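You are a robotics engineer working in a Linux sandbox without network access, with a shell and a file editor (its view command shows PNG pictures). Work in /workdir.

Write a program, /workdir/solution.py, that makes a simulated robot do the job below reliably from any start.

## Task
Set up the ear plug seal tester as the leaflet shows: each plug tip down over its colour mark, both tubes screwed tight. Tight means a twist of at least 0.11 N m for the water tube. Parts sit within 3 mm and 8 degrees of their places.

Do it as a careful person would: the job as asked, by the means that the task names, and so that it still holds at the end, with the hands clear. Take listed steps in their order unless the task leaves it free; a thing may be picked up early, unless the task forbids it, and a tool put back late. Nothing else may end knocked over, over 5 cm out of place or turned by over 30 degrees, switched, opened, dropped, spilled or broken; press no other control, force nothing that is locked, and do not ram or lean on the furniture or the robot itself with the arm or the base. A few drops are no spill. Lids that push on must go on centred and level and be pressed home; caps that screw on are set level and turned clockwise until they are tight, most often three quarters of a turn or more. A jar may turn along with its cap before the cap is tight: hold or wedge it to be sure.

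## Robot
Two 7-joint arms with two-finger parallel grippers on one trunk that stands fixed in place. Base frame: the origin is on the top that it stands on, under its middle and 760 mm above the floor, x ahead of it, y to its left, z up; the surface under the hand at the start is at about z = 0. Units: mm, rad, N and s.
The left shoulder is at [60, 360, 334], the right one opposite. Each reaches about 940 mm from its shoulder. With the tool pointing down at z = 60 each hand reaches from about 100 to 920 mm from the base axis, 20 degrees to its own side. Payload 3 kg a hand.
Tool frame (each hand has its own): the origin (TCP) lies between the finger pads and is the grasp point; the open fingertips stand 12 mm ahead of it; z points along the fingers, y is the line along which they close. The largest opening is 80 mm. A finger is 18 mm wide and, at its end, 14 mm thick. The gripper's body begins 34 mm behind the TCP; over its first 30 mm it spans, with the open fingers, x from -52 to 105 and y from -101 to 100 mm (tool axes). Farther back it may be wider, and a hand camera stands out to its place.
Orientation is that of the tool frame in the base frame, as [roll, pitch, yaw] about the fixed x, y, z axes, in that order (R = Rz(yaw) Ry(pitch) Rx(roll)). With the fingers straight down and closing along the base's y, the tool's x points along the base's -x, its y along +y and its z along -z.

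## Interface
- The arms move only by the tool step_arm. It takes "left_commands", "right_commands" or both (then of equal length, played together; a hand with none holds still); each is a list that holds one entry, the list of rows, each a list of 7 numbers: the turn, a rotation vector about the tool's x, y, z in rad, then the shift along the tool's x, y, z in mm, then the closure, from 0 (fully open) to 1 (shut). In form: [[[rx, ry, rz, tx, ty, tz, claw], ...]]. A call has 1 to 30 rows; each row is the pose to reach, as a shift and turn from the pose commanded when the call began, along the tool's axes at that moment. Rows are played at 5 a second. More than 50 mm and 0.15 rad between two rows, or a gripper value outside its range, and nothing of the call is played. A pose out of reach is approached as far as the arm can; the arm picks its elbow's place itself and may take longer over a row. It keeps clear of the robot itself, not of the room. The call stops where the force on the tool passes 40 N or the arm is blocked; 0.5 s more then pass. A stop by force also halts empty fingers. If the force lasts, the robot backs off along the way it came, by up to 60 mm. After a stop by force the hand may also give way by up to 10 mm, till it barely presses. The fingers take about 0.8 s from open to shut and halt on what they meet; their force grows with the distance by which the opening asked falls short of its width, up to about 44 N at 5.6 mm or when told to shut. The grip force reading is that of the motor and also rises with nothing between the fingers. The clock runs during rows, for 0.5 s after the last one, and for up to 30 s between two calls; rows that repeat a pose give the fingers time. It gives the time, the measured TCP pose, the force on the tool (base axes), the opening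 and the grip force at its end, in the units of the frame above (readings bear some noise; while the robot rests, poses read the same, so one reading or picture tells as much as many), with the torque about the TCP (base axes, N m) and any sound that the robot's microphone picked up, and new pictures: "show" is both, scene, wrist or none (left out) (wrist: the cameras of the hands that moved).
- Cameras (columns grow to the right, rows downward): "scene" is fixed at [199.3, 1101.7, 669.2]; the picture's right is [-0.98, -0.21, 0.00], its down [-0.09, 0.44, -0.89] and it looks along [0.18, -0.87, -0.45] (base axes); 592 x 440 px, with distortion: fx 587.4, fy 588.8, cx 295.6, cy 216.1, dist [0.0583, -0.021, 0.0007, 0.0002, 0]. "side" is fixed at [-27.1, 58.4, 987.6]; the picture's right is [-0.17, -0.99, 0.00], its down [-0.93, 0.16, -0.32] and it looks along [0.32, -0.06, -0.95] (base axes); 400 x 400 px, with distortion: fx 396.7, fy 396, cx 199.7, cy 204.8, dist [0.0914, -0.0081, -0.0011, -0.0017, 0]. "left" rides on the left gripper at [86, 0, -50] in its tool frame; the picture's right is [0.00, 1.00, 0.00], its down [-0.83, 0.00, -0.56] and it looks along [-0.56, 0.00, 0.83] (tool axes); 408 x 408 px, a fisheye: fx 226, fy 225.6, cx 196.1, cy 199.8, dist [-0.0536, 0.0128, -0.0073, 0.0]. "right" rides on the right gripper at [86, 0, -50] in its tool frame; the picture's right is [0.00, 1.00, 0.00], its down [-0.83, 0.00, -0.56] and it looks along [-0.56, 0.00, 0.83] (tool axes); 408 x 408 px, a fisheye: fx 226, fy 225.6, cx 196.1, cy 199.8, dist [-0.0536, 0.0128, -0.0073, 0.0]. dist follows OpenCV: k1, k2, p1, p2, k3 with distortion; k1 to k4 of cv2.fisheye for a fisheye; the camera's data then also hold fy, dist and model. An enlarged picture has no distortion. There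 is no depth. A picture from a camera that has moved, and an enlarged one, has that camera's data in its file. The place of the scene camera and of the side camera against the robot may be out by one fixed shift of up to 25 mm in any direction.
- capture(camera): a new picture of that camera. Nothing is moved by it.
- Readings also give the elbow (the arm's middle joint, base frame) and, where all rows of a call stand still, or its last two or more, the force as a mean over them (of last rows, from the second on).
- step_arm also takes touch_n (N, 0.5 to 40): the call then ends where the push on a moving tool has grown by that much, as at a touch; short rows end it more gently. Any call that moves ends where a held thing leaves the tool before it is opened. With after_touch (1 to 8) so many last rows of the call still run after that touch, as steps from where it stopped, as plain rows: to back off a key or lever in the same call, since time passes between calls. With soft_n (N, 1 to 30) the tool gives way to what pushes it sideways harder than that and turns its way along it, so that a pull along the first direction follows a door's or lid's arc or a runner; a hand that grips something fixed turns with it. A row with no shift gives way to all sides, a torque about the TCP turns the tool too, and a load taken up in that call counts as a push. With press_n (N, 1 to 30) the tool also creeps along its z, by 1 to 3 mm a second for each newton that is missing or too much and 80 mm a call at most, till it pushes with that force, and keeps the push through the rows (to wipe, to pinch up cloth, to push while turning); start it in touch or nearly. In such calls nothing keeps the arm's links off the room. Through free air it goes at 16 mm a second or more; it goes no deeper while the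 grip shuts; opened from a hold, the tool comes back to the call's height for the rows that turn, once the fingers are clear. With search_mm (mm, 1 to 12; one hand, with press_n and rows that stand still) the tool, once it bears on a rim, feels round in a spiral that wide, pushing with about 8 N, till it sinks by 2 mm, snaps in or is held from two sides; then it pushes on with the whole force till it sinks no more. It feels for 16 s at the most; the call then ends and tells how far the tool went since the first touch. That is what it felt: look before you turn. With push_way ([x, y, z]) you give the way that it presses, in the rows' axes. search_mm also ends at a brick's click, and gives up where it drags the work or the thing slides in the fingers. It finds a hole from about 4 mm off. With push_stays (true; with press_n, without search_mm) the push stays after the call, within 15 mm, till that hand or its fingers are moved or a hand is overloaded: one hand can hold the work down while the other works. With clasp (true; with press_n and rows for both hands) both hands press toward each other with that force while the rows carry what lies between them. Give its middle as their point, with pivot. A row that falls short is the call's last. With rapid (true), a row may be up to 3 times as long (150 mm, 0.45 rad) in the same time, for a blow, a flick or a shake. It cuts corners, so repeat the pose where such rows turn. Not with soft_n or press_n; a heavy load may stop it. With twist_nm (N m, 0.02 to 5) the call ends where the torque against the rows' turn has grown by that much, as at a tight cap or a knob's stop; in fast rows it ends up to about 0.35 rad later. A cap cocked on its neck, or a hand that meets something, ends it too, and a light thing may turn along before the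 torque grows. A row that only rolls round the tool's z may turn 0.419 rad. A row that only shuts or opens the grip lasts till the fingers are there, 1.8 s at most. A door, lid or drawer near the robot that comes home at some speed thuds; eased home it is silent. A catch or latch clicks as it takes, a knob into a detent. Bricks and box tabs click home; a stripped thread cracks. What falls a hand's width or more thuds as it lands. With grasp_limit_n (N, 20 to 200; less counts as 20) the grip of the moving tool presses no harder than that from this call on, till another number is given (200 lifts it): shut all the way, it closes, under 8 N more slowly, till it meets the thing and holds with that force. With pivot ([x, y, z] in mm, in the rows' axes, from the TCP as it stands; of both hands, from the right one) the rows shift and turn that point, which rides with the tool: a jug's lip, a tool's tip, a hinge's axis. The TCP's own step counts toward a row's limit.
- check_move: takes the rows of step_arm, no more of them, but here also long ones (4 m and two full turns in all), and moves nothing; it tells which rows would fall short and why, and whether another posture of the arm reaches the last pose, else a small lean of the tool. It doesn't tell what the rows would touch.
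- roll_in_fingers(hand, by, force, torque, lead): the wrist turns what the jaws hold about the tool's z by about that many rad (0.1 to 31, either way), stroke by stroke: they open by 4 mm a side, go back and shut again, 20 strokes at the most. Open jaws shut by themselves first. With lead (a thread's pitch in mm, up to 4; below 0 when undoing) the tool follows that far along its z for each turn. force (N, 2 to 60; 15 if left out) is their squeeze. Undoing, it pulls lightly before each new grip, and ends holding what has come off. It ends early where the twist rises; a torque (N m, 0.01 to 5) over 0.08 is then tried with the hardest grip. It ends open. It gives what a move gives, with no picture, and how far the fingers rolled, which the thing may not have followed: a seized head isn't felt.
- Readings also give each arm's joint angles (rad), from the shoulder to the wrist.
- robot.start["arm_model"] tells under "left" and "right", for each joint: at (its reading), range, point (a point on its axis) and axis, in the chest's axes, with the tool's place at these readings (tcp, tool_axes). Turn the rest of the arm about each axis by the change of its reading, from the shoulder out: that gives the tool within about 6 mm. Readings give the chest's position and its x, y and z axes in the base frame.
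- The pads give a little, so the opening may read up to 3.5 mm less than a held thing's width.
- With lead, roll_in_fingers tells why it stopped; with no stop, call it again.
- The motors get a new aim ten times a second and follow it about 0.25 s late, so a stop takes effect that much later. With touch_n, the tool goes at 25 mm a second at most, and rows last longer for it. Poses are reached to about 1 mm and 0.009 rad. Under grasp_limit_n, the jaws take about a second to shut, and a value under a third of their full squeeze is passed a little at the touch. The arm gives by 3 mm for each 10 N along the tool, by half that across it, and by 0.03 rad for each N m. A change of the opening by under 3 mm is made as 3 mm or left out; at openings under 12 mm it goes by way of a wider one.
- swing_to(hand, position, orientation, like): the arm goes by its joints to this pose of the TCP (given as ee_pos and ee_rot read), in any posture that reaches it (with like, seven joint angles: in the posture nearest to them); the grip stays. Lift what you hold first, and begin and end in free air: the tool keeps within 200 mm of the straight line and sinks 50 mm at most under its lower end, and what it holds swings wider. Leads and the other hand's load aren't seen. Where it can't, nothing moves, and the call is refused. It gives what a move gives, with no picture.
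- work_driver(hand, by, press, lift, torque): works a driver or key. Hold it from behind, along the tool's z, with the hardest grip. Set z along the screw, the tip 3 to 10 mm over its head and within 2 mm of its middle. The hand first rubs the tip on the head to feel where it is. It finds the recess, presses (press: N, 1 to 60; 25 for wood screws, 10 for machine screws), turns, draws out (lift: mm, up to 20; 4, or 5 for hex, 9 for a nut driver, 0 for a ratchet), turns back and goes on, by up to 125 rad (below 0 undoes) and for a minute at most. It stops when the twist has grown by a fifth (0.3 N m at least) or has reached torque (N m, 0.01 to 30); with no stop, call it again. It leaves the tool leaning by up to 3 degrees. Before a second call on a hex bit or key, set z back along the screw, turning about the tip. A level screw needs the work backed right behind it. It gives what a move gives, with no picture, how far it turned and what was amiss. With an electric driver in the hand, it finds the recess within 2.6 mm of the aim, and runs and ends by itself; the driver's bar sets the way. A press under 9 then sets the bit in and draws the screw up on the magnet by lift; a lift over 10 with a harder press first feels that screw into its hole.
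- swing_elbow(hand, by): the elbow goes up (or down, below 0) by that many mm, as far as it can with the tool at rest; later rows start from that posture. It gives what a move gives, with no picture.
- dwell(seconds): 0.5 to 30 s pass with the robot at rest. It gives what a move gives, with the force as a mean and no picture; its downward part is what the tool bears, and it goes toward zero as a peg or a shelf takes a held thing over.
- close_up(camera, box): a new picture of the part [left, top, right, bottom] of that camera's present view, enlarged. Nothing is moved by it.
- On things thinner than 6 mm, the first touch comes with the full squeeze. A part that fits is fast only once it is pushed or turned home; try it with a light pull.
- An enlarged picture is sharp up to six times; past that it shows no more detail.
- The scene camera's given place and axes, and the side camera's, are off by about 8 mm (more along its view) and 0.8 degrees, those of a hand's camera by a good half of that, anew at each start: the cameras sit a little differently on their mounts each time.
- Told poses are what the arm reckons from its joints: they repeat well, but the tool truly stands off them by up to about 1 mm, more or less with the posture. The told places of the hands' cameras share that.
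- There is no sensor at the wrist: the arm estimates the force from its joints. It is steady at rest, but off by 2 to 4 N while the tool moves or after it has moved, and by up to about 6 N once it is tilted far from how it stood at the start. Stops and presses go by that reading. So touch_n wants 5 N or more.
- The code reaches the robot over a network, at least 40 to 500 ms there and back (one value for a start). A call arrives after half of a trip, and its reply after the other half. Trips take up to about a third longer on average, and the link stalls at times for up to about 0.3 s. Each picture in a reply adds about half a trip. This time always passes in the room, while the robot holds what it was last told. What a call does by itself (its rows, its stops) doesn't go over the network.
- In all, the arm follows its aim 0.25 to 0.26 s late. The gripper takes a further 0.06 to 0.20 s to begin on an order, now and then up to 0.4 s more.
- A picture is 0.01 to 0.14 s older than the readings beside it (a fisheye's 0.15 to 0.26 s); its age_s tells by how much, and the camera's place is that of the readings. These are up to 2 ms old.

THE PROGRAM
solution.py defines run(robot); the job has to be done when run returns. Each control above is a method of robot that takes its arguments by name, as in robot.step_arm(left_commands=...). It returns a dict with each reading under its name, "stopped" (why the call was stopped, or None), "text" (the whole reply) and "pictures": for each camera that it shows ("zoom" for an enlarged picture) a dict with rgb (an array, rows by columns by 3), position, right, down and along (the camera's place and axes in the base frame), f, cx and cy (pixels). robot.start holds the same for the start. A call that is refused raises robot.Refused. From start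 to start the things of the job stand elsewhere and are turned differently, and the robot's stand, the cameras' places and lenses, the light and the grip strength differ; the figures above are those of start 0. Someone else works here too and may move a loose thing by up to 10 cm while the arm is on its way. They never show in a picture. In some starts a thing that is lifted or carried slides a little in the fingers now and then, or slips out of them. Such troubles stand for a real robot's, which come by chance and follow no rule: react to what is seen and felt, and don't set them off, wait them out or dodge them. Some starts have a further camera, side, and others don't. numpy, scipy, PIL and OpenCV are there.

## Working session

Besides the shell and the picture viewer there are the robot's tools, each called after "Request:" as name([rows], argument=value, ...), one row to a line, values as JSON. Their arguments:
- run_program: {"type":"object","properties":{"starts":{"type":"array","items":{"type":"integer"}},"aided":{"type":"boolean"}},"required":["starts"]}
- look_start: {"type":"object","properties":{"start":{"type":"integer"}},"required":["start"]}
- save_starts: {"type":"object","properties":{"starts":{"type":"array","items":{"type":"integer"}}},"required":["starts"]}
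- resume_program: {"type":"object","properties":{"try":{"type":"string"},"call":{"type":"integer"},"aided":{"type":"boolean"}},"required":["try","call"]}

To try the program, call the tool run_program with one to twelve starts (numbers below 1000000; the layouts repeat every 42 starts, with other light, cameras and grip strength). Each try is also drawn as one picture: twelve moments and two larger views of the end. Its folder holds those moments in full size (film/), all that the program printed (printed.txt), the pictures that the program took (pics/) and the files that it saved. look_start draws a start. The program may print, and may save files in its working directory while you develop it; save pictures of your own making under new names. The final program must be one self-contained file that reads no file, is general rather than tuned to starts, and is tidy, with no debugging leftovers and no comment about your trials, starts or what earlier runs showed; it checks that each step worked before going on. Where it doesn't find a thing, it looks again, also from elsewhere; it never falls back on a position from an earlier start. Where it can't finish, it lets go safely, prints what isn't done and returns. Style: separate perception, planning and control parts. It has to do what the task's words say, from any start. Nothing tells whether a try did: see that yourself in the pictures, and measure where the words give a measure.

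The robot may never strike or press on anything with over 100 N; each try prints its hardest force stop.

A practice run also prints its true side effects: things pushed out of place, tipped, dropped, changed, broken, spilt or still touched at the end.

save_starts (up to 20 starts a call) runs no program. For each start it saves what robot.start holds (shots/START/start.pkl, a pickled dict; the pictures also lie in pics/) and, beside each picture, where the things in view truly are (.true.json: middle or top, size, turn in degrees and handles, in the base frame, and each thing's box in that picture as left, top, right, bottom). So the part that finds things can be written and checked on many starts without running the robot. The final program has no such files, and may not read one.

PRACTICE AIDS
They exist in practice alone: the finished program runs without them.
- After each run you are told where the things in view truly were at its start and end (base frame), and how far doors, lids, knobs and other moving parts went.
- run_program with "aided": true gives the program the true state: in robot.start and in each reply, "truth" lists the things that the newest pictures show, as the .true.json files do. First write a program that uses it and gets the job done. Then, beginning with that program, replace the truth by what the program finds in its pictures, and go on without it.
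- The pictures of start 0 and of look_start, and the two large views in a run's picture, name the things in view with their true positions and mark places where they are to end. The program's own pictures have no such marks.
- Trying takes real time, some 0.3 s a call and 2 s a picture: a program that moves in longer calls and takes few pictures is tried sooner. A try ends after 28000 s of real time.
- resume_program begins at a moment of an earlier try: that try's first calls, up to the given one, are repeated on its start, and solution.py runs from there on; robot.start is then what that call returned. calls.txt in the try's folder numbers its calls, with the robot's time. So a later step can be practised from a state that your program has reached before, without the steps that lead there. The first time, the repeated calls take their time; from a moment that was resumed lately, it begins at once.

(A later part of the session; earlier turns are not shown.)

```bash
cd /workdir/dev && wc -l src/* && cat src/70_job.py
```

```text
   99 src/00_head.py
   68 src/05_solid.py
  133 src/10_shapes.py
   22 src/15_seats.py
  294 src/20_edges.py
  153 src/30_scene.py
  239 src/40_kin.py
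  262 src/50_plan.py
  153 src/60_arm.py
  469 src/70_job.py
 1892 total


class Crew:
    """Moves the two arms about the scene, one at a time, while the other rests out of the way."""

    def __init__(self, robot):
        link = Link(robot)
        self.arms = [Arm(link, "left"), Arm(link, "right")]
        self.scene = Scene(shift([*BENCH_MIDDLE, BOARD_LEVEL]))

    def other(self, arm):
        return self.arms[arm is self.arms[0]]

    def space(self, arm, other_joints, solids, **options):
        other = self.other(arm)
        hand = [solid.moved(other.chain.tool(other_joints)) for solid in other.body()]
        robot = arm.chain.pedestal() + other.chain.pedestal() + other.chain.solids(other_joints) + hand
        return Space(solids, robot, **options)

    def router(self, arm):
        return Router(arm.chain, self.space(arm, self.other(arm).joints, self.scene.solids() + [CLUTTER]), arm.body())

    def clear(self, arm):
        """Lifts the hand, and what it holds, straight up out of the clutter."""
        top = raised(arm.pose, arm.body(), 0)
        if top[2, 3] > arm.pose[2, 3] + 4:
            arm.move(top)

    def withdraw(self, arm):
        """Frees a hand that may be among things, and takes it up out of the clutter."""
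        if arm.closure == 1:
            arm.open(arm.gap + 12)
        if arm.pose[2, 3] < 180:
            arm.move(arm.pose @ shift(-45 * Z), pace=8)
        self.clear(arm)

    def swing(self, arm, goal, pose=None):
        """Swings to a posture leg by leg, with a new route where a leg is refused or ends in another posture."""
        self.clear(arm)
        barred = []
        for _ in range(6):
            route = self.router(arm).route(arm.joints, goal, barred)
            if route is None:
                break
            for index, leg in enumerate(zip(route, route[1:]), 2):
                try:
                    if not arm.swing(leg[1], pose if index == len(route) else None):
                        raise Setback("the arm was stopped on its way")
                except Refusal:
                    barred.append(np.array(leg))
                    break
                if index == len(route):
                    return
                if np.abs(arm.joints - leg[1])[[1, 3, 4, 5]].max() > 0.3:
                    break
        raise Setback("the arm found no clear way")

    def park(self, arm):
        if norm(spot(arm.pose) - spot(arm.chain.tool(arm.rest))) > 20:
            self.swing(arm, arm.rest)

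    def travel(self, arm, pose, like):
        """Brings the tool to rest at a pose over the clutter, in a posture like the one given."""
        self.park(self.other(arm))
        goal = arm.chain.follow(like, pose)
        if goal is None:
            raise Setback("the arm does not reach")
        self.swing(arm, goal, pose)
        arm.move(pose)

    def view(self, arm, target, distance, yaw, tilt, aside):
        """Points an arm's camera at a target, from as near the given side as it can; returns whether it could."""
        self.park(self.other(arm))
        router = self.router(arm)
        for change in (0, 0.25, -0.25, 0.5, -0.5):
            pose = viewpoint(target, distance, yaw + change, tilt, aside)
            posture, strain = router.posture(pose, arm.joints) or (None, np.inf)
            if strain < 4 and router.space.clearance(router.body, pose[None])[0] > 15:
                self.travel(arm, pose, posture)
                return True
        return False


BENCH_MIDDLE = (280.0, 20.0)
STATIONS = [(20, 215, 0.0), (150, 150, -1.5), (-20, 40, -2.8), (170, 330, 1.2), (-40, -200, -1.5)]


class Scout:
    """Takes the hand cameras to where they can see, and keeps the scene up to date."""

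    def __init__(self, crew):
        self.crew, self.refuted = crew, []

    def stations(self, arms):
        """Visits places from which a camera looks straight down; yields the arm and the point under it."""
        for (x, y, yaw), arm in itertools.product(STATIONS, arms):
            below = spot(self.crew.scene.bench, [x, y * arm.sign, -BOARD_LEVEL])
            if self.crew.view(arm, below, 380, yaw * arm.sign, 0.598, 0):
                yield arm, below

    def find_stand(self, arm):
        """A picture of the stand and its pose in it."""
        for _ in self.stations([arm]):
            for offset in (0 * X, 140 * Y, -140 * Y, 120 * X):
                point = spot(self.crew.scene.stand) + offset
                picture = arm.look_round(point + 30 * Z, 135)
                stand = seek(STAND, shift(point) @ resting_poses(STAND), [picture], 90)
                if stand.score > 0.45 and Match(STAND, stand.pose, picture, 1).share > 0.8:
                    return picture, stand.pose
        raise Setback("the stand is nowhere to be seen")

    def calibrate(self, arm):
        """Measures the camera's mount from several views of the stand; returns the colours of the stand's marks."""
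        sightings = [self.find_stand(arm)]
        for yaw, tilt in ((0, 0.1), (-1.3, 0.5), (-2.6, 0.35)):
            stand = Part(STAND, levelled(sightings[0][1], BOARD_LEVEL))
            if self.crew.view(arm, stand.middle, 230, yaw * arm.sign, tilt, 0.12):
                picture = arm.look_at(stand, 4)
                sightings.append((picture, seek(STAND, stand.pose[None], [picture], 15).pose))
        correction, pose = calibrate(sightings, BOARD_LEVEL)
        ratings = [rating(STAND, p.pose @ inverse(correction) @ inverse(p.pose) @ pose, p) for p, _ in sightings]
        if len(ratings) < 3 or min(ratings) < 0.4:
            raise Setback("the views of the stand do not agree")
        arm.mount, self.crew.scene = arm.mount @ correction, Scene(pose)
        return mark_colours(*sightings[1])

    def confirm(self, arm, guess, blinds):
        """The part that an enlarged picture shows at a guess, rated lower if it is unlikely or was wrong before."""
        scene = self.crew.scene
        picture = arm.look_at(guess, 10, blinds)
        part = locate(guess, [picture], scene, 8)
        wrong = sum(p.shape is part.shape and norm(p.middle - part.middle) < 15 for p in self.refuted)
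        part.score *= 0.8 ** wrong * credibility(part, picture, scene.tester() + scene.loose)
        return part

    def survey(self, shapes, known):
        """Looks the bench over, from more and more places, till it is sure of a part for each of the shapes."""
        scene = self.crew.scene
        scene.loose, doubtful, missing = list(known), [], list(shapes)
        stations = self.stations(sorted(self.crew.arms, key=lambda arm: arm.pose[2, 3]))
        while missing and (station := next(stations, None)):
            arm, below = station
            blinds = scene.room + [solid for part in scene.tester()[1:] + scene.loose for solid in part.solids()]
            tiles = [arm.look_round(below + [x, y, 0], 120, blinds) for x in (-165, 0, 165) for y in (-165, 0, 165)]
            for shape in (DECK, TUBE, CANAL, *PLUGS.values(), CUP):
                for guess in candidates(shape, tiles, scene)[:4] if shape in missing else []:
                    if shape not in missing or guess.score < 0.8 * FAINT:
                        break
                    part = self.confirm(arm, guess, blinds)
                    (scene.loose if part.score > SURE else doubtful).append(part)
                    if part.score > SURE:
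                        missing.remove(shape)
                        for hiding in [blinds] + [tile.blinds for tile in tiles]:
                            hiding += part.solids()
        for part in sorted(doubtful, key=lambda part: -part.score):
            apart = all(norm(part.middle - other.middle) > 20 for other in scene.loose)
            if part.shape in missing and part.score > FAINT and apart:
                missing.remove(part.shape)
                scene.loose.append(part)

    def look_again(self, arm, part, earlier):
        """A loose part, measured anew from where the hand is, and the pictures taken of it so far."""
        scene = self.crew.scene
        pictures = earlier + [arm.look_at(part, 10, scene.room + blinds_of(scene.tester() + scene.loose))]
        found = locate(part, pictures, scene, 12)
        if found.score < LIKELY:
            self.refuted.append(part)
            raise Setback(f"the {part.shape.name} is no longer where it was")
        return found, pictures

    def look_in_hand(self, arm):
        part = arm.load()
        found = locate_held(part, arm.look_at(part, 7, blinds_of(self.crew.scene.tester())), arm.pose)
        if found.score < LIKELY:
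            raise Setback(f"the {part.shape.name} sits in the fingers in an unknown way")
        arm.held = Part(part.shape, inverse(arm.pose) @ found.pose)

    def look_at_tester(self, arm, seat=None, reach=8.0):
        """Measures where the tester is, past what may be at a seat; returns whether it was seen."""
        scene = self.crew.scene
        mark = [part for part in scene.tester() if not part.shape.is_round][-1]
        over = [part for part in scene.tester() if part.middle[2] > mark.middle[2]]
        blinds = blinds_of(over + ([arm.load()] if arm.held else [scene.seated(seat)]))
        poses = turn(Z, np.arange(-reach, reach + 1, 4) / 90, mark.middle) @ mark.pose
        pictures = [arm.look_at(mark, reach / 2, blinds)]
        found = likeliest([best_fit(mark.shape, [mark.pose], pictures, doubt=LEVEL),
                           seek(mark.shape, poses, pictures, reach, doubt=LEVEL)])
        if found.score > SURE:
            scene.stand = levelled(found.pose @ inverse(mark.pose) @ scene.stand, BOARD_LEVEL)
        return found.score > SURE

    def look_at_seat(self, arm, seat):
        """The part that is seen at a seat."""
        part = self.crew.scene.seated(seat)
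        others = [other for other in self.crew.scene.tester() if norm(other.middle - part.middle) > 1]
        return locate_seated(part, arm.look_at(part, 9, blinds_of(others)))

    def inspect(self, seat):
        """Finds the tester again, from high up if it has been moved, and returns the part seen at a seat."""
        scene = self.crew.scene
        arm = min(self.crew.arms, key=lambda arm: arm.pose[2, 3])
        for _ in itertools.chain([None], (self.look_at_tester(arm, seat, 120) for _ in self.stations([arm]))):
            if self.crew.view(arm, scene.seated(seat).middle, 220, 0, 0.1, 0) and self.look_at_tester(arm, seat):
                return self.look_at_seat(arm, seat)
        raise Setback("the tester is nowhere to be seen")


def blinds_of(parts):
    return [solid.moved(part.pose) for part in parts for solid in part.shape.opaque]


class Fitter:
    """Takes the parts one by one and fits them to the tester."""

    def __init__(self, robot):
        self.crew = Crew(robot)
        self.scout, self.shunned, self.trying = Scout(self.crew), [], None
        self.seats = leaflet_steps(PLUGS)

    @property
    def scene(self):
        return self.crew.scene

    def open_seats(self):
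        return [seat for seat in self.seats if seat not in self.scene.filled]

    def planner(self, arm, part, cramped):
        """A planner for one arm and part; a cramped one does with smaller safety margins."""
        solids = [solid.padded(-cramped * min(solid.pad, 3)) for solid in self.scene.solids(but=part)]
        space = self.crew.space(arm, self.crew.other(arm).rest, solids, leeway=SELF_CLEARANCE - 12 * cramped)
        return Planner(part, arm.chain, arm.joints, space, self.shunned)

    def plan(self, parts, seat, arms):
        """The arm, the part and the plan that bring a part nearer to a seat most easily."""
        best, limit = None, 36
        for cramped in (False, True):
            planners = {(arm, part): self.planner(arm, part, cramped) for arm in arms for part in parts}
            tiers = [(price, goals, part) for part in parts for price, goals in goal_tiers(part, seat, self.scene)]
            for price, goals, part in sorted(tiers, key=lambda tier: tier[0]):
                goals = list(goals) if price < limit else []
                for arm in arms:
                    if plan := planners[arm, part].plan(goals, price, limit):
                        best, limit = (arm, part, plan), plan.cost
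            if best:
                return best
        raise Setback(f"no {seat.shape.name} was found within reach")

    def feel_to(self, arm, pose):
        """Goes to a pose that should be in free air, ready to stop at a touch."""
        free = arm.move(pose, pace=5, touch_n=7)
        if norm(spot(arm.pose) - spot(pose)) > 2.5:
            raise Setback("the arm fell short" if free else "the hand touched something on its way")

    def close_in(self, arm, part, seat, plan):
        """Brings the open fingers round a part, measuring it and planning anew on the way."""
        for _ in range(4):
            self.trying = plan.pick.pose
            self.crew.clear(arm)
            arm.open(plan.pick.opening)
            self.crew.travel(arm, raised(plan.pick.near, arm.body(), 45), plan.pick.joints)
            seen, pictures = self.scout.look_again(arm, part, [])
            self.feel_to(arm, shift(seen.middle - part.middle) @ plan.pick.near)
            part, _ = self.scout.look_again(arm, seen, pictures)
            plan = self.plan([part], seat, [arm])[2]
            if is_close(arm.pose, plan.pick.near, 20, 0.3):
                arm.open(plan.pick.opening)
                arm.move(plan.pick.near)
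                self.feel_to(arm, plan.pick.pose)
                return plan
        raise Setback(f"the {part.shape.name} does not keep still")

    def take(self, arm, shape, plan):
        if not arm.shut(plan.grip.width, 200 if shape in (DECK, TUBE) else 30):
            raise Setback(f"the fingers missed the {shape.name}")
        arm.hold(Part(shape, plan.pick.pose @ inverse(plan.grip.pose)))

    def carry(self, arm, plan, height):
        """Brings the held part to a height over its goal, and returns that goal as it is seen from there."""
        self.trying, is_deck = plan.place.pose, arm.held.shape is DECK
        offset = inverse(self.scene.stand) @ plan.goal
        arm.rise(12, pace=6)
        top = raised(shift(height * Z) @ plan.place.pose, arm.body(), 25)
        self.crew.travel(arm, top @ shift(70 * is_deck * Y), plan.place.joints)
        if plan.on_tester and not self.scout.look_at_tester(arm):
            raise Setback("the tester is not where it was")
        hover = shift(height * Z) @ self.aim(arm, self.scene.stand @ offset)
        arm.move(shift(max((top - hover)[2, 3], 5) * Z) @ hover)
        self.feel_to(arm, hover)
        if plan.on_tester and not is_deck:
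            self.scout.look_at_tester(arm)
        return self.scene.stand @ offset

    def aim(self, arm, goal):
        """The tool pose that puts the part at its goal; for an upright one, by how it is seen to sit in the fingers."""
        if goal[2, 2] > 0.5:
            self.scout.look_in_hand(arm)
        end = over_goal(goal, arm.held, arm.pose)
        if Space(self.scene.solids()).clearance(hand_solids(arm.gap), end[None])[0] < -2:
            raise Setback(f"the {arm.held.shape.name} has shifted too far in the fingers")
        return end

    def lower(self, arm, goal, height):
        """Lines the held part up at a height over its goal and lowers it till it touches."""
        end = self.aim(arm, goal)
        arm.move(shift(height * Z) @ end)
        arm.move(shift(-2 * Z) @ end, pace=2, touch_n=6)

    def press_in(self, arm, seat, goal, **options):
        """Presses the held part down, harder if it sticks half way in; returns how far over its goal it stays."""
        short = (arm.press(seat.force, **options) @ arm.held.pose - goal)[2, 3]
        for force in (seat.force + 6, seat.force + 14):
            if seat.thread + 1.5 < short < seat.depth - 4:
                short = (arm.press(force) @ arm.held.pose - goal)[2, 3]
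        return short

    def insert(self, arm, seat, goal):
        """Lowers the held part into its seat, and feels for the opening if it keeps missing it."""
        for search in ({}, {}, {"search_mm": 3}, {"search_mm": 5}):
            self.lower(arm, goal, seat.depth + 3)
            short = self.press_in(arm, seat, goal, **search)
            if short < seat.thread + 2.3:
                return
            arm.rise(seat.depth + 6 - short, pace=5)
        raise Setback(f"the {seat.shape.name} does not go into its place")

    def screw_tight(self, arm, goal):
        """Turns a water tube down its thread, stroke by stroke, till the twist tells that it is tight."""
        bottom = (goal @ inverse(arm.held.pose))[2, 3]
        screw = np.array([0, 0, 1, 0, 0, THREAD_PITCH / (2 * np.pi)])
        for _ in range(8):
            arm.open(44)
            back = arm.roll_range()[0]
            for _ in range(2):
                arm.play(np.outer(np.arange(1, 9) / 16, [0, 0, back, 0, 0, 0]))
            upright = swing(arm.pose[:3, 2], -Z, spot(arm.pose)) @ arm.pose
            arm.move(shift((spot(goal) - spot(upright)) * (X + Y)) @ upright)
            if not arm.shut(34, 200):
                raise Setback("the water tube is not on its neck")
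            free = arm.play(np.outer(np.linspace(0, arm.roll_range()[1], 21)[1:], screw), twist_nm=TIGHT)
            if not free and arm.roll_range()[1] > 0.3:
                free = arm.play(np.outer(np.linspace(0, 0.3, 13)[1:], screw), twist_nm=TIGHT)
                if not free and arm.pose[2, 3] < bottom + 2:
                    self.last_twist(arm)
                    return
        raise Setback("the water tube does not get tight")

    def last_twist(self, arm):
        """Turns a little further and lets go; returns the twist that the tube bore, from the drop in torque."""
        arm.play(np.outer([1, 2, 3, 4, 5, 5, 5], [0, 0, 0.02, 0, 0, 0]))
        loaded = arm.reading("torque")[2]
        arm.open(44)
        return loaded - arm.reading("torque")[2]

    def let_go(self, arm, approach):
        """Opens the fingers, at first only so far that a lying part comes to rest between them, and draws back."""
        if arm.held and arm.load().axis[2] < 0.5:
            arm.open(arm.gap + 4.5)
            arm.command("dwell", seconds=2.5)
        arm.open(approach.opening)
        arm.move(arm.pose @ shift(-approach.back * Z), pace=8)

    def put_back(self, arm, pick):
        self.crew.travel(arm, raised(pick.pose, arm.body(), 45), pick.joints)
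        if arm.move(shift(20 * Z) @ pick.pose, pace=5, touch_n=6):
            arm.move(shift(-3 * Z) @ pick.pose, pace=2, touch_n=6)
        self.let_go(arm, pick)

    def stage(self, arm, seat, plan):
        depth = seat.depth * plan.on_tester
        goal = self.carry(arm, plan, depth + 10)
        self.lower(arm, goal, depth + 5)
        self.let_go(arm, plan.place)
        self.scene.loose.append(Part(seat.shape, goal))
        self.shunned.append(plan.pick.pose)

    def install(self, arm, seat, plan):
        goal = plan.goal
        if seat.shape not in (CANAL, TUBE) or not is_entered(arm.load(), seat, goal):
            goal = self.carry(arm, plan, seat.depth + 10)
            self.insert(arm, seat, goal)
        else:
            self.press_in(arm, seat, goal)
        if seat.thread:
            self.screw_tight(arm, goal)
        self.let_go(arm, plan.place)
        self.scout.look_at_tester(arm, seat)
        if not is_home(self.scout.look_at_seat(arm, seat), self.scene.seated(seat).pose):
            raise Setback(f"the {seat.shape.name} does not sit right")
        self.scene.filled.append(seat)

    def transfer(self, seat):
        """Moves one part: onto its seat if it can be gripped for that, else to where it can."""
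        parts = [part for part in self.scene.loose if part.shape is seat.shape]
        at_seat = [part for part in parts if norm(part.middle - self.scene.seated(seat).middle) < 30]
        arm, part, plan = self.plan(at_seat or parts, seat, self.crew.arms)
        self.scene.loose.remove(part)
        plan = self.close_in(arm, part, seat, plan)
        self.take(arm, seat.shape, plan)
        try:
            (self.install if plan.final else self.stage)(arm, seat, plan)
        finally:
            if arm.held:
                self.put_back(arm, plan.pick)

    def take_stock(self):
        """Frees the hands, then finds the tester and the parts that are still to be fitted."""
        for arm in self.crew.arms:
            self.crew.withdraw(arm)
        fresh = [arm for arm in self.crew.arms if arm.mount is MOUNT]
        for arm in fresh:
            self.seats = leaflet_steps(self.scout.calibrate(arm))
        askew = [] if fresh else self.check_seats()
        missing = [seat.shape for seat in self.open_seats()]
        for part in askew:
            missing.remove(part.shape)
        self.scout.survey(missing, askew)

    def check_seats(self):
        """Looks at the seat filled last and at the next one; returns the parts that are there but not home."""
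        filled, askew = self.scene.filled, []
        for seat in filled[-1:] + self.open_seats()[:1]:
            part = self.scout.inspect(seat)
            home = is_home(part, self.scene.seated(seat).pose)
            if seat in filled and not home:
                filled.remove(seat)
            elif seat not in filled and home and not seat.thread:
                filled.append(seat)
            if seat not in filled and part.score > SURE:
                askew.append(part)
        return askew

    def work(self):
        """Fills the seats in their order, and takes stock anew after each setback."""
        for arm in self.crew.arms:
            arm.rise(max(0, 380 - arm.pose[2, 3]), pace=40)
        known, tries = False, collections.Counter()
        while self.open_seats() and tries[len(self.scene.filled)] < MOST_TRIES:
            tries[len(self.scene.filled)] += 1
            try:
                self.trying = None
                if not known:
                    self.take_stock()
                known = True
                self.transfer(self.open_seats()[0])
            except Setback as setback:
                print(f"Setback: {setback}.")
                known = False
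                self.shunned += [] if self.trying is None else [self.trying]

    def finish(self):
        for arm in sorted(self.crew.arms, key=lambda arm: arm.pose[2, 3]):
            try:
                self.crew.withdraw(arm)
                self.crew.park(arm)
            except Setback as setback:
                print(f"The {arm.side} arm is not at rest: {setback}.")
        undone = ", ".join(seat.shape.name for seat in self.open_seats())
        print(f"Not fitted: {undone}." if undone else "The tester is set up.")


TIGHT, MOST_TRIES = 0.2, 10


def run(robot):
    fitter = Fitter(robot)
    try:
        fitter.work()
    finally:
        fitter.finish()
```

```bash
cd /workdir/dev && cat src/30_scene.py; cat tail.py; grep -c . ../tmp/drop.txt; grep -E "NONE|NOWAY" ../tmp/drop.txt | head -30
```

```text
def furnishings():
    """Keep-out zones in the stand's frame: leaflet, mouse, laptop, tripod, ear block and plug case."""
    laptop = turn(Z, 0.45)
    return [Solid(shift([244, 135, 124]) @ turn(Y, 0.524), [1, 211, 153], pad=3),
            block((252, 362), (-80, 350), (-9, 135)),
            Solid(shift([177, -401, 8]) @ turn(Z, 0.68), [40, 21, 9], pad=9),
            Solid(shift([313, -590, 36]) @ laptop, [125, 170, 45], pad=5),
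            Solid(shift([203, -640, 155]) @ laptop, [25, 170, 165], pad=10),
            block((-93, 127), (-650, -535), (-9, 410), pad=10),
            block((-107, 113), (-710, -505), (-9, 31)),
            block((-70, 6), (428, 540), (-9, 33), pad=2),
            block((-88, 24), (446, 522), (-9, 33), pad=2),
            drum(24, (-9, 32), (358, -136))]


BOARD_LEVEL = 9.0
BOARD = [block((-92, 148), (-350, 350), (-BOARD_LEVEL, 0)), block((-57, -31), (-260, -160), (0, 19)),
         block((64, 104), (171, 179), (0, 8)), block((64, 104), (281, 289), (0, 8))]
MAST = [block((-65, 62), (-50, 50), (0, 105)), block((-190, 5), (-35, 35), (0, 950), pad=10)]


class Scene:
    """What is known of the bench: the furnishings, the stand, the seats filled and the parts lying about."""

    def __init__(self, stand):
        self.bench = self.stand = stand
        self.board = [solid.moved(stand) for solid in BOARD]
        self.room = [solid.moved(stand) for solid in furnishings()] + MAST
        self.loose, self.filled = [], []

    def seated(self, seat):
        return Part(seat.shape, self.stand @ seat.pose)

    def tester(self):
        return [Part(STAND, self.stand)] + [self.seated(seat) for seat in self.filled]

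    def solids(self, but=None):
        return (self.room + self.board + [solid for part in self.tester() for solid in part.solids()]
                + [solid.padded(2) for part in self.loose if part is not but for solid in part.solids()])

    def level(self, points):
        """The height of the table, the board, the stand's plate or the deck under each point."""
        out = np.zeros(points.shape[:-1])
        for solid in [self.board[0]] + [part.solids()[0] for part in self.tester() if not part.shape.is_round]:
            over = (np.abs(solid.local(points)[..., :2]) < solid.half[:2]).all(-1)
            out = np.where(over, spot(solid.pose)[2] + solid.half[2], out)
        return out

    def flat_spots(self):
        """For each side of the stand: places clear of the board's edge, the handiest first."""
        grid = np.mgrid[-35:250:25, 115:320:25, 0:1].reshape(3, -1).T
        for side in (1, -1):
            spots = apply(self.bench, grid[np.argsort(norm(grid - [50, 150, 0]))] * [1, side, 1])
            spots[:, 2] = self.level(spots)
            yield spots[np.ptp(self.level(spots[:, None] + 40 * heading(around(8))), axis=1) < 1]


def mark_colours(picture, stand):
    """The colour of the mark by each of the stand's two stations."""
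    marks = apply(stand, np.array([dots(2, PLATE_TOP, centre) for centre in MARKS]))
    first, second = sample(picture.colours()["yellow"], picture.project(marks)).mean(1)
    return ("yellow", "black") if first >= second else ("black", "yellow")


def candidates(shape, pictures, scene):
    """Parts of one shape that pictures from one place may show on the bench, the likeliest first."""
    grid = np.mgrid[-40:720:40, -600:601:40, 0:1].reshape(3, -1).T.astype(float)
    grid[:, 2] = scene.level(grid)
    middles = grid + 0.7 * shape.middle
    margins = np.array([np.minimum(uv := p.project(middles), p.size - uv).min(1) * p.shows(middles) for p in pictures])
    resting, known, guesses = resting_poses(shape, quick=True), scene.tester() + scene.loose, []
    for point, middle, margin, index in zip(grid, middles, margins.max(0), margins.argmax(0)):
        picture = pictures[index]
        if margin > 10 and all(picture.has_colour(colour, middle, 22 + 0.5 * shape.height) for colour in shape.colours):
            poses, scores = slide(shape, shift(point) @ resting, picture, 24)
            poses = poses[np.argsort(-scores)[:2]]
            weight = credibility(Part(shape, poses[0]), picture, known)
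            if weight > 0.3:
                guesses.append((weight * scores.max(), poses, picture))
    parts = []
    for _, poses, picture in sorted(guesses, key=lambda guess: -guess[0])[:10]:
        parts.append(best_fit(shape, poses, [picture]))
        parts[-1].score *= credibility(parts[-1], picture, known)
    parts.sort(key=lambda part: -part.score)
    return [part for i, part in enumerate(parts) if all(norm(part.middle - p.middle) > 20 for p in parts[:i])]


def steadied(part, eye, scene):
    """The nearest pose in which the part stands or lies flat, and is seen from the eye in the same place."""
    tilt, rests = angle_between(part.axis, Z), np.radians([0, part.shape.lying_tilt, 180])
    pose = turn(unit(np.cross(Z, part.axis)), rests[np.abs(rests - tilt).argmin()] - tilt, part.middle) @ part.pose
    ray = part.middle - eye
    return shift(ray * (scene.level(part.middle) - apply(pose, part.shape.surface)[:, 2].min()) / ray[2]) @ pose


def both_ways(shape, pose):
    """A pose and, for a cup, whose ends look much alike, the pose with its ends swapped."""
    return pose @ turn(X, [0, np.pi] if shape is CUP else [0], shape.middle)


def locate(guess, pictures, scene, reach):
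    """A loose part as the pictures show it, sought in all its attitudes within reach of a guess."""
    shape, resting = guess.shape, resting_poses(guess.shape)
    free = seek(shape, shift(guess.middle - spot(resting, shape.middle)) @ resting, pictures, reach, 4)
    free = likeliest([free, seek(shape, guess.pose[None], pictures, reach)])
    free = likeliest([free, seek(shape, both_ways(shape, free.pose), pictures, 3)])
    flat = seek(shape, both_ways(shape, steadied(free, pictures[-1].eye, scene)), pictures, 8, doubt=LEVEL)
    return flat if flat.score > 0.85 * free.score else free


def credibility(part, picture, known):
    """From 0 to 1: low for a part that is half hidden, is seen against a known part, or would stand inside one."""
    solids = [solid for other in known for solid in other.solids()]
    core = (part.surface() + part.middle) / 2
    if any(solid.distance(core).min() < -2 for solid in solids):
        return 0.0
    beyond = part.middle + 300 * unit(part.middle - picture.eye)
    backed = any(solid.cuts(picture.eye, beyond) for solid in solids)
    return (0.55 if backed else 1) * ramp(Match(part.shape, part.pose, picture, 1).share, 0.4, 0.9)


def locate_held(part, picture, tool):
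    """A part in the fingers, where it may have slid and tipped about the line along which they close."""
    tipped = turn(tool[:3, 1], np.linspace(-0.42, 0.42, 13), spot(tool, 6 * Z)) @ part.pose
    ways = [way * d for way in (Z, tool[:3, 2], part.axis) for d in np.arange(-12, 13, 1.5)]
    options = dict(doubt=np.array([0.02, 0.3, 0.05, 1.2, 0.6, 4]), axes=tool)
    stayed = best_fit(part.shape, [part.pose], [picture], **options)
    slid = seek(part.shape, (shift(ways)[:, None] @ tipped).reshape(-1, 4, 4), [picture], 0, 5, **options)
    found = stayed if stayed.score > 0.9 * slid.score else slid
    return trued(found, part, picture.eye, spot(tool)) if part.shape.is_round else found


def trued(found, expected, eye, grasp):
    """One picture tells a round part's distance and slight lean poorly; these are taken from how it was gripped."""
    pose, ray = found.pose, unit(found.middle - eye)
    if angle_between(found.axis, expected.axis) < 0.065:
        pose = swing(found.axis, expected.axis, found.middle) @ pose
    gripped = spot(expected.pose, spot(inverse(expected.pose), grasp) * Z)
    depth = np.linalg.lstsq(np.c_[ray, pose[:3, 2]], gripped - spot(pose), rcond=0.2)[0][0]
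    return Part(found.shape, shift(np.clip(depth, -2.5, 2.5) * ray) @ pose, found.score)


def locate_seated(part, picture):
    """A part at its seat, where it may stand too high or askew."""
    leans = [np.eye(4)] + [turn(axis, 0.15, spot(part.pose)) for axis in heading(around(6))]
    poses = [shift(rise * Z) @ lean @ part.pose for rise in range(0, 20, 2) for lean in leans]
    options = dict(doubt=np.array([0.1, 0.1, 0.05, 1, 1, 3]))
    home = best_fit(part.shape, [part.pose], [picture], **options)
    other = likeliest([seek(part.shape, np.array(poses), [picture], 2, **options),
                       best_fit(part.shape, shift(np.outer([3, 6, 9], Z)) @ part.pose, [picture], **options)])
    return home if home.score > 0.85 * other.score else other


# ---------------- dev logging ----------------
import pickle, time, traceback
np.set_printoptions(precision=1, suppress=True, linewidth=200)
LOG, LINES, STATE = [], [], {'t': 0, 'truth': []}
TN = {'drip cup': 'drip cup', 'ear canal': 'model ear canal', 'yellow plug': 'test ear plug', 'black plug': 'test ear plug', 'deck': 'tester deck', 'water tube': 'water tube', 'stand': 'tester stand'}
def say(*a): LINES.append('%d %.0f ' % (STATE.get('n', 0), STATE['t']) + ' '.join(str(x) for x in a))
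def desc(p):
    s = '%s %s t%.0f r%.2f' % (p.shape.name, p.middle, np.degrees(angle_between(p.axis, Z)), p.score)
    T = [t for t in STATE['truth'] if t['name'] == TN[p.shape.name]]
    if T:
        t = min(T, key=lambda t: norm(p.middle - t['centre'])); s += ' | err %s t%d' % (p.middle - t['centre'], t['tilt']) + (' y%d' % t['yaw']) * (p.shape is TUBE)
    return s + ' #%d' % (len(LOG) - 1)
def wrap(owner, name, after):
    f = owner[name] if isinstance(owner, dict) else getattr(owner, name)
    def g(*a, **k):
        t0 = time.process_time(); r = f(*a, **k); after(r, time.process_time() - t0, *a, **k); return r
    if isinstance(owner, dict): owner[name] = g
    else: setattr(owner, name, g)
def _call(r, dt, self, control, **k):
    STATE['n'] = STATE.get('n', 0) + 1; STATE['t'] = self.readings['t']
    if r.get('truth'): STATE['truth'] = r['truth']
    if control == 'check_move': return say('CHECK', r['text'][:200].replace('\n', ' '))
    side = k.get('hand') or ('left' if 'left_commands' in k else 'right')
    opts = {n: v for n, v in k.items() if n in ('touch_n', 'press_n', 'search_mm', 'twist_nm', 'grasp_limit_n')}
    extra = [l.replace('the force on the tool changed by as much as was asked', 'TOUCH').replace(' (right hand)', '').replace(' (left hand)', '').split('; the commanded')[0][:110] for l in r['text'].split('\n') if not l.startswith(('t:', 'left_', 'right_', 'chest', 'head', 'stops so far')) and 'joints allow' not in l] if control != 'close_up' else []
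    if extra or set(opts) - {'touch_n'} or opts.get('touch_n') == 6:
        say('  ', control[:5], side[0], opts, *[r[side + '_' + n] for n in ('ee_pos', 'wrist_force', 'torque', 'finger_gap')], 'q7 %.2f' % r[side + '_joint angles'][6], extra)
wrap(Link, 'call', _call)
def _look(r, dt, self, *a, **k):
    LOG.append(dict(rgb=cv2.imencode('.png', r.rgb)[1], pose=r.pose, f=r.focal, c=r.centre, blinds=[(b.pose, b.half, b.rounded) for b in r.blinds], tool=self.pose, truth=STATE['truth'], side=self.side, fits=[], call=STATE['n']))
    r.index = len(LOG) - 1
wrap(Arm, 'look', _look)
def noter(tag, arg):
    def f(r, dt, *a, **k):
        pics = a[arg] if isinstance(a[arg], list) else [a[arg]]
        LOG[pics[-1].index]['fits'].append((tag, r.shape.name, r.pose, r.score, a[0].pose, [p.index for p in pics], [p.pose for p in [Part(STAND, STATE['crew'].scene.bench)]])); say(tag, desc(r))
    return f
wrap(globals(), 'locate', noter('loc', 1)); wrap(globals(), 'locate_held', noter('held', 1)); wrap(globals(), 'locate_seated', noter('seat', 1))
def _seek(r, dt, shape, poses, pics, *a, **k): STATE['seek'] = r
wrap(globals(), 'seek', _seek)
def _tester(r, dt, self, *a, **k):
    p = STATE['seek']; LOG[-1]['fits'].append(('tester', p.shape.name, p.pose, p.score, None, [len(LOG) - 1], None)); say('tester', desc(p), 'yaw %.1f' % np.degrees(to_step(self.crew.scene.stand)[2]))
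wrap(Scout, 'look_at_tester', _tester)
wrap(Crew, '__init__', lambda r, dt, self, robot: STATE.update(crew=self))
wrap(Scout, 'calibrate', lambda r, dt, self, arm: say('cal', arm.side, r, spot(self.crew.scene.stand)))
wrap(Scout, 'survey', lambda r, dt, self, shapes, known: say('SURVEY %d/%d cpu %.0f' % (len(self.crew.scene.loose), len(shapes), dt)))
wrap(Fitter, 'plan', lambda r, dt, *a: say('PLAN', r[0].side, r[1].shape.name, 'final' if r[2].final else spot(r[2].goal), 'lean %.0f' % np.degrees(np.arctan2(-r[2].grip.pose[0, 2], -r[2].grip.pose[2, 2])), spot(r[2].grip.pose), 'open %.0f cost %.1f/%.1f cpu %.0f' % (r[2].pick.opening, r[2].pick.cost, r[2].cost, dt)))
_sw = Arm.swing
def _swing(self, joints, pose=None):
    q0 = self.joints; o = STATE['crew'].other(self).joints
    try: r = _sw(self, joints, pose)
    except Refusal: say('REFUSED', self.side, q0.round(2).tolist(), joints.round(2).tolist(), o.round(2).tolist()); SW.append((self.side, q0, joints, o, None)); raise
    SW.append((self.side, q0, joints, o, self.joints))
    if np.abs(self.joints - joints)[[1, 3, 4, 5, 6]].max() > 0.3: say('QDIFF', joints.round(2).tolist(), self.joints.round(2).tolist())
    return r
Arm.swing = _swing; SW = []
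wrap(Router, 'route', lambda r, dt, self, a, b, *k: r is None and (say('NOROUTE', a.round(2).tolist(), b.round(2).tolist(), self.link_clearance(np.array([a, b])), self.space.clearance(self.body, self.chain.tool(np.array([a, b]))))))
def _screw(r, dt, self, arm):
    say('TWISTED', arm.side, '%.2f' % r); print('twist %.2f' % r)
wrap(Fitter, 'last_twist', _screw)
_init = Setback.__init__
Setback.__init__ = lambda self, *a: (_init(self, *a), say('SETBACK', *a))[0]
_run = run
def run(robot):
    w = time.time()
    try: _run(robot)
    except Exception: say(traceback.format_exc()); print(traceback.format_exc()[-600:])
    finally:
        print('t %.0f wall %.0f pics %d' % (STATE['t'], time.time() - w, len(LOG)))
        open('log.txt', 'w').write('\n'.join(LINES) + '\n'); pickle.dump(SW, open('sw.pkl', 'wb')); pickle.dump(LOG, open('log.pkl', 'wb'))
160
15 water tube [-136. -252.    9.] h124 12.9 NOWAY1 NOWAY2
16 ear canal [  66. -110.   12.] h-172 NONE
19 yellow plug [ 162. -265.   -2.] h79 NONE
22 yellow plug [   3. -357.   -2.] h175 NONE
56 ear canal [203. -31.   3.] h-95 NONE
76 yellow plug [  41. -239.    7.] h-160 NONE
82 yellow plug [ 36. -58.  20.] h158 NONE
90 yellow plug [-15. -90.  20.] h120 NONE
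104 yellow plug [-31. -94.  20.] h91 NONE
109 ear canal [ -31. -110.   12.] h-19 NONE
118 ear canal [ 13. -90.  25.] h-167 NONE
129 ear canal [-136. -305.    3.] h105 NONE
152 yellow plug [-112.   87.   -2.] h104 NONE
153 yellow plug [ -19. -170.    7.] h-96 NONE
```

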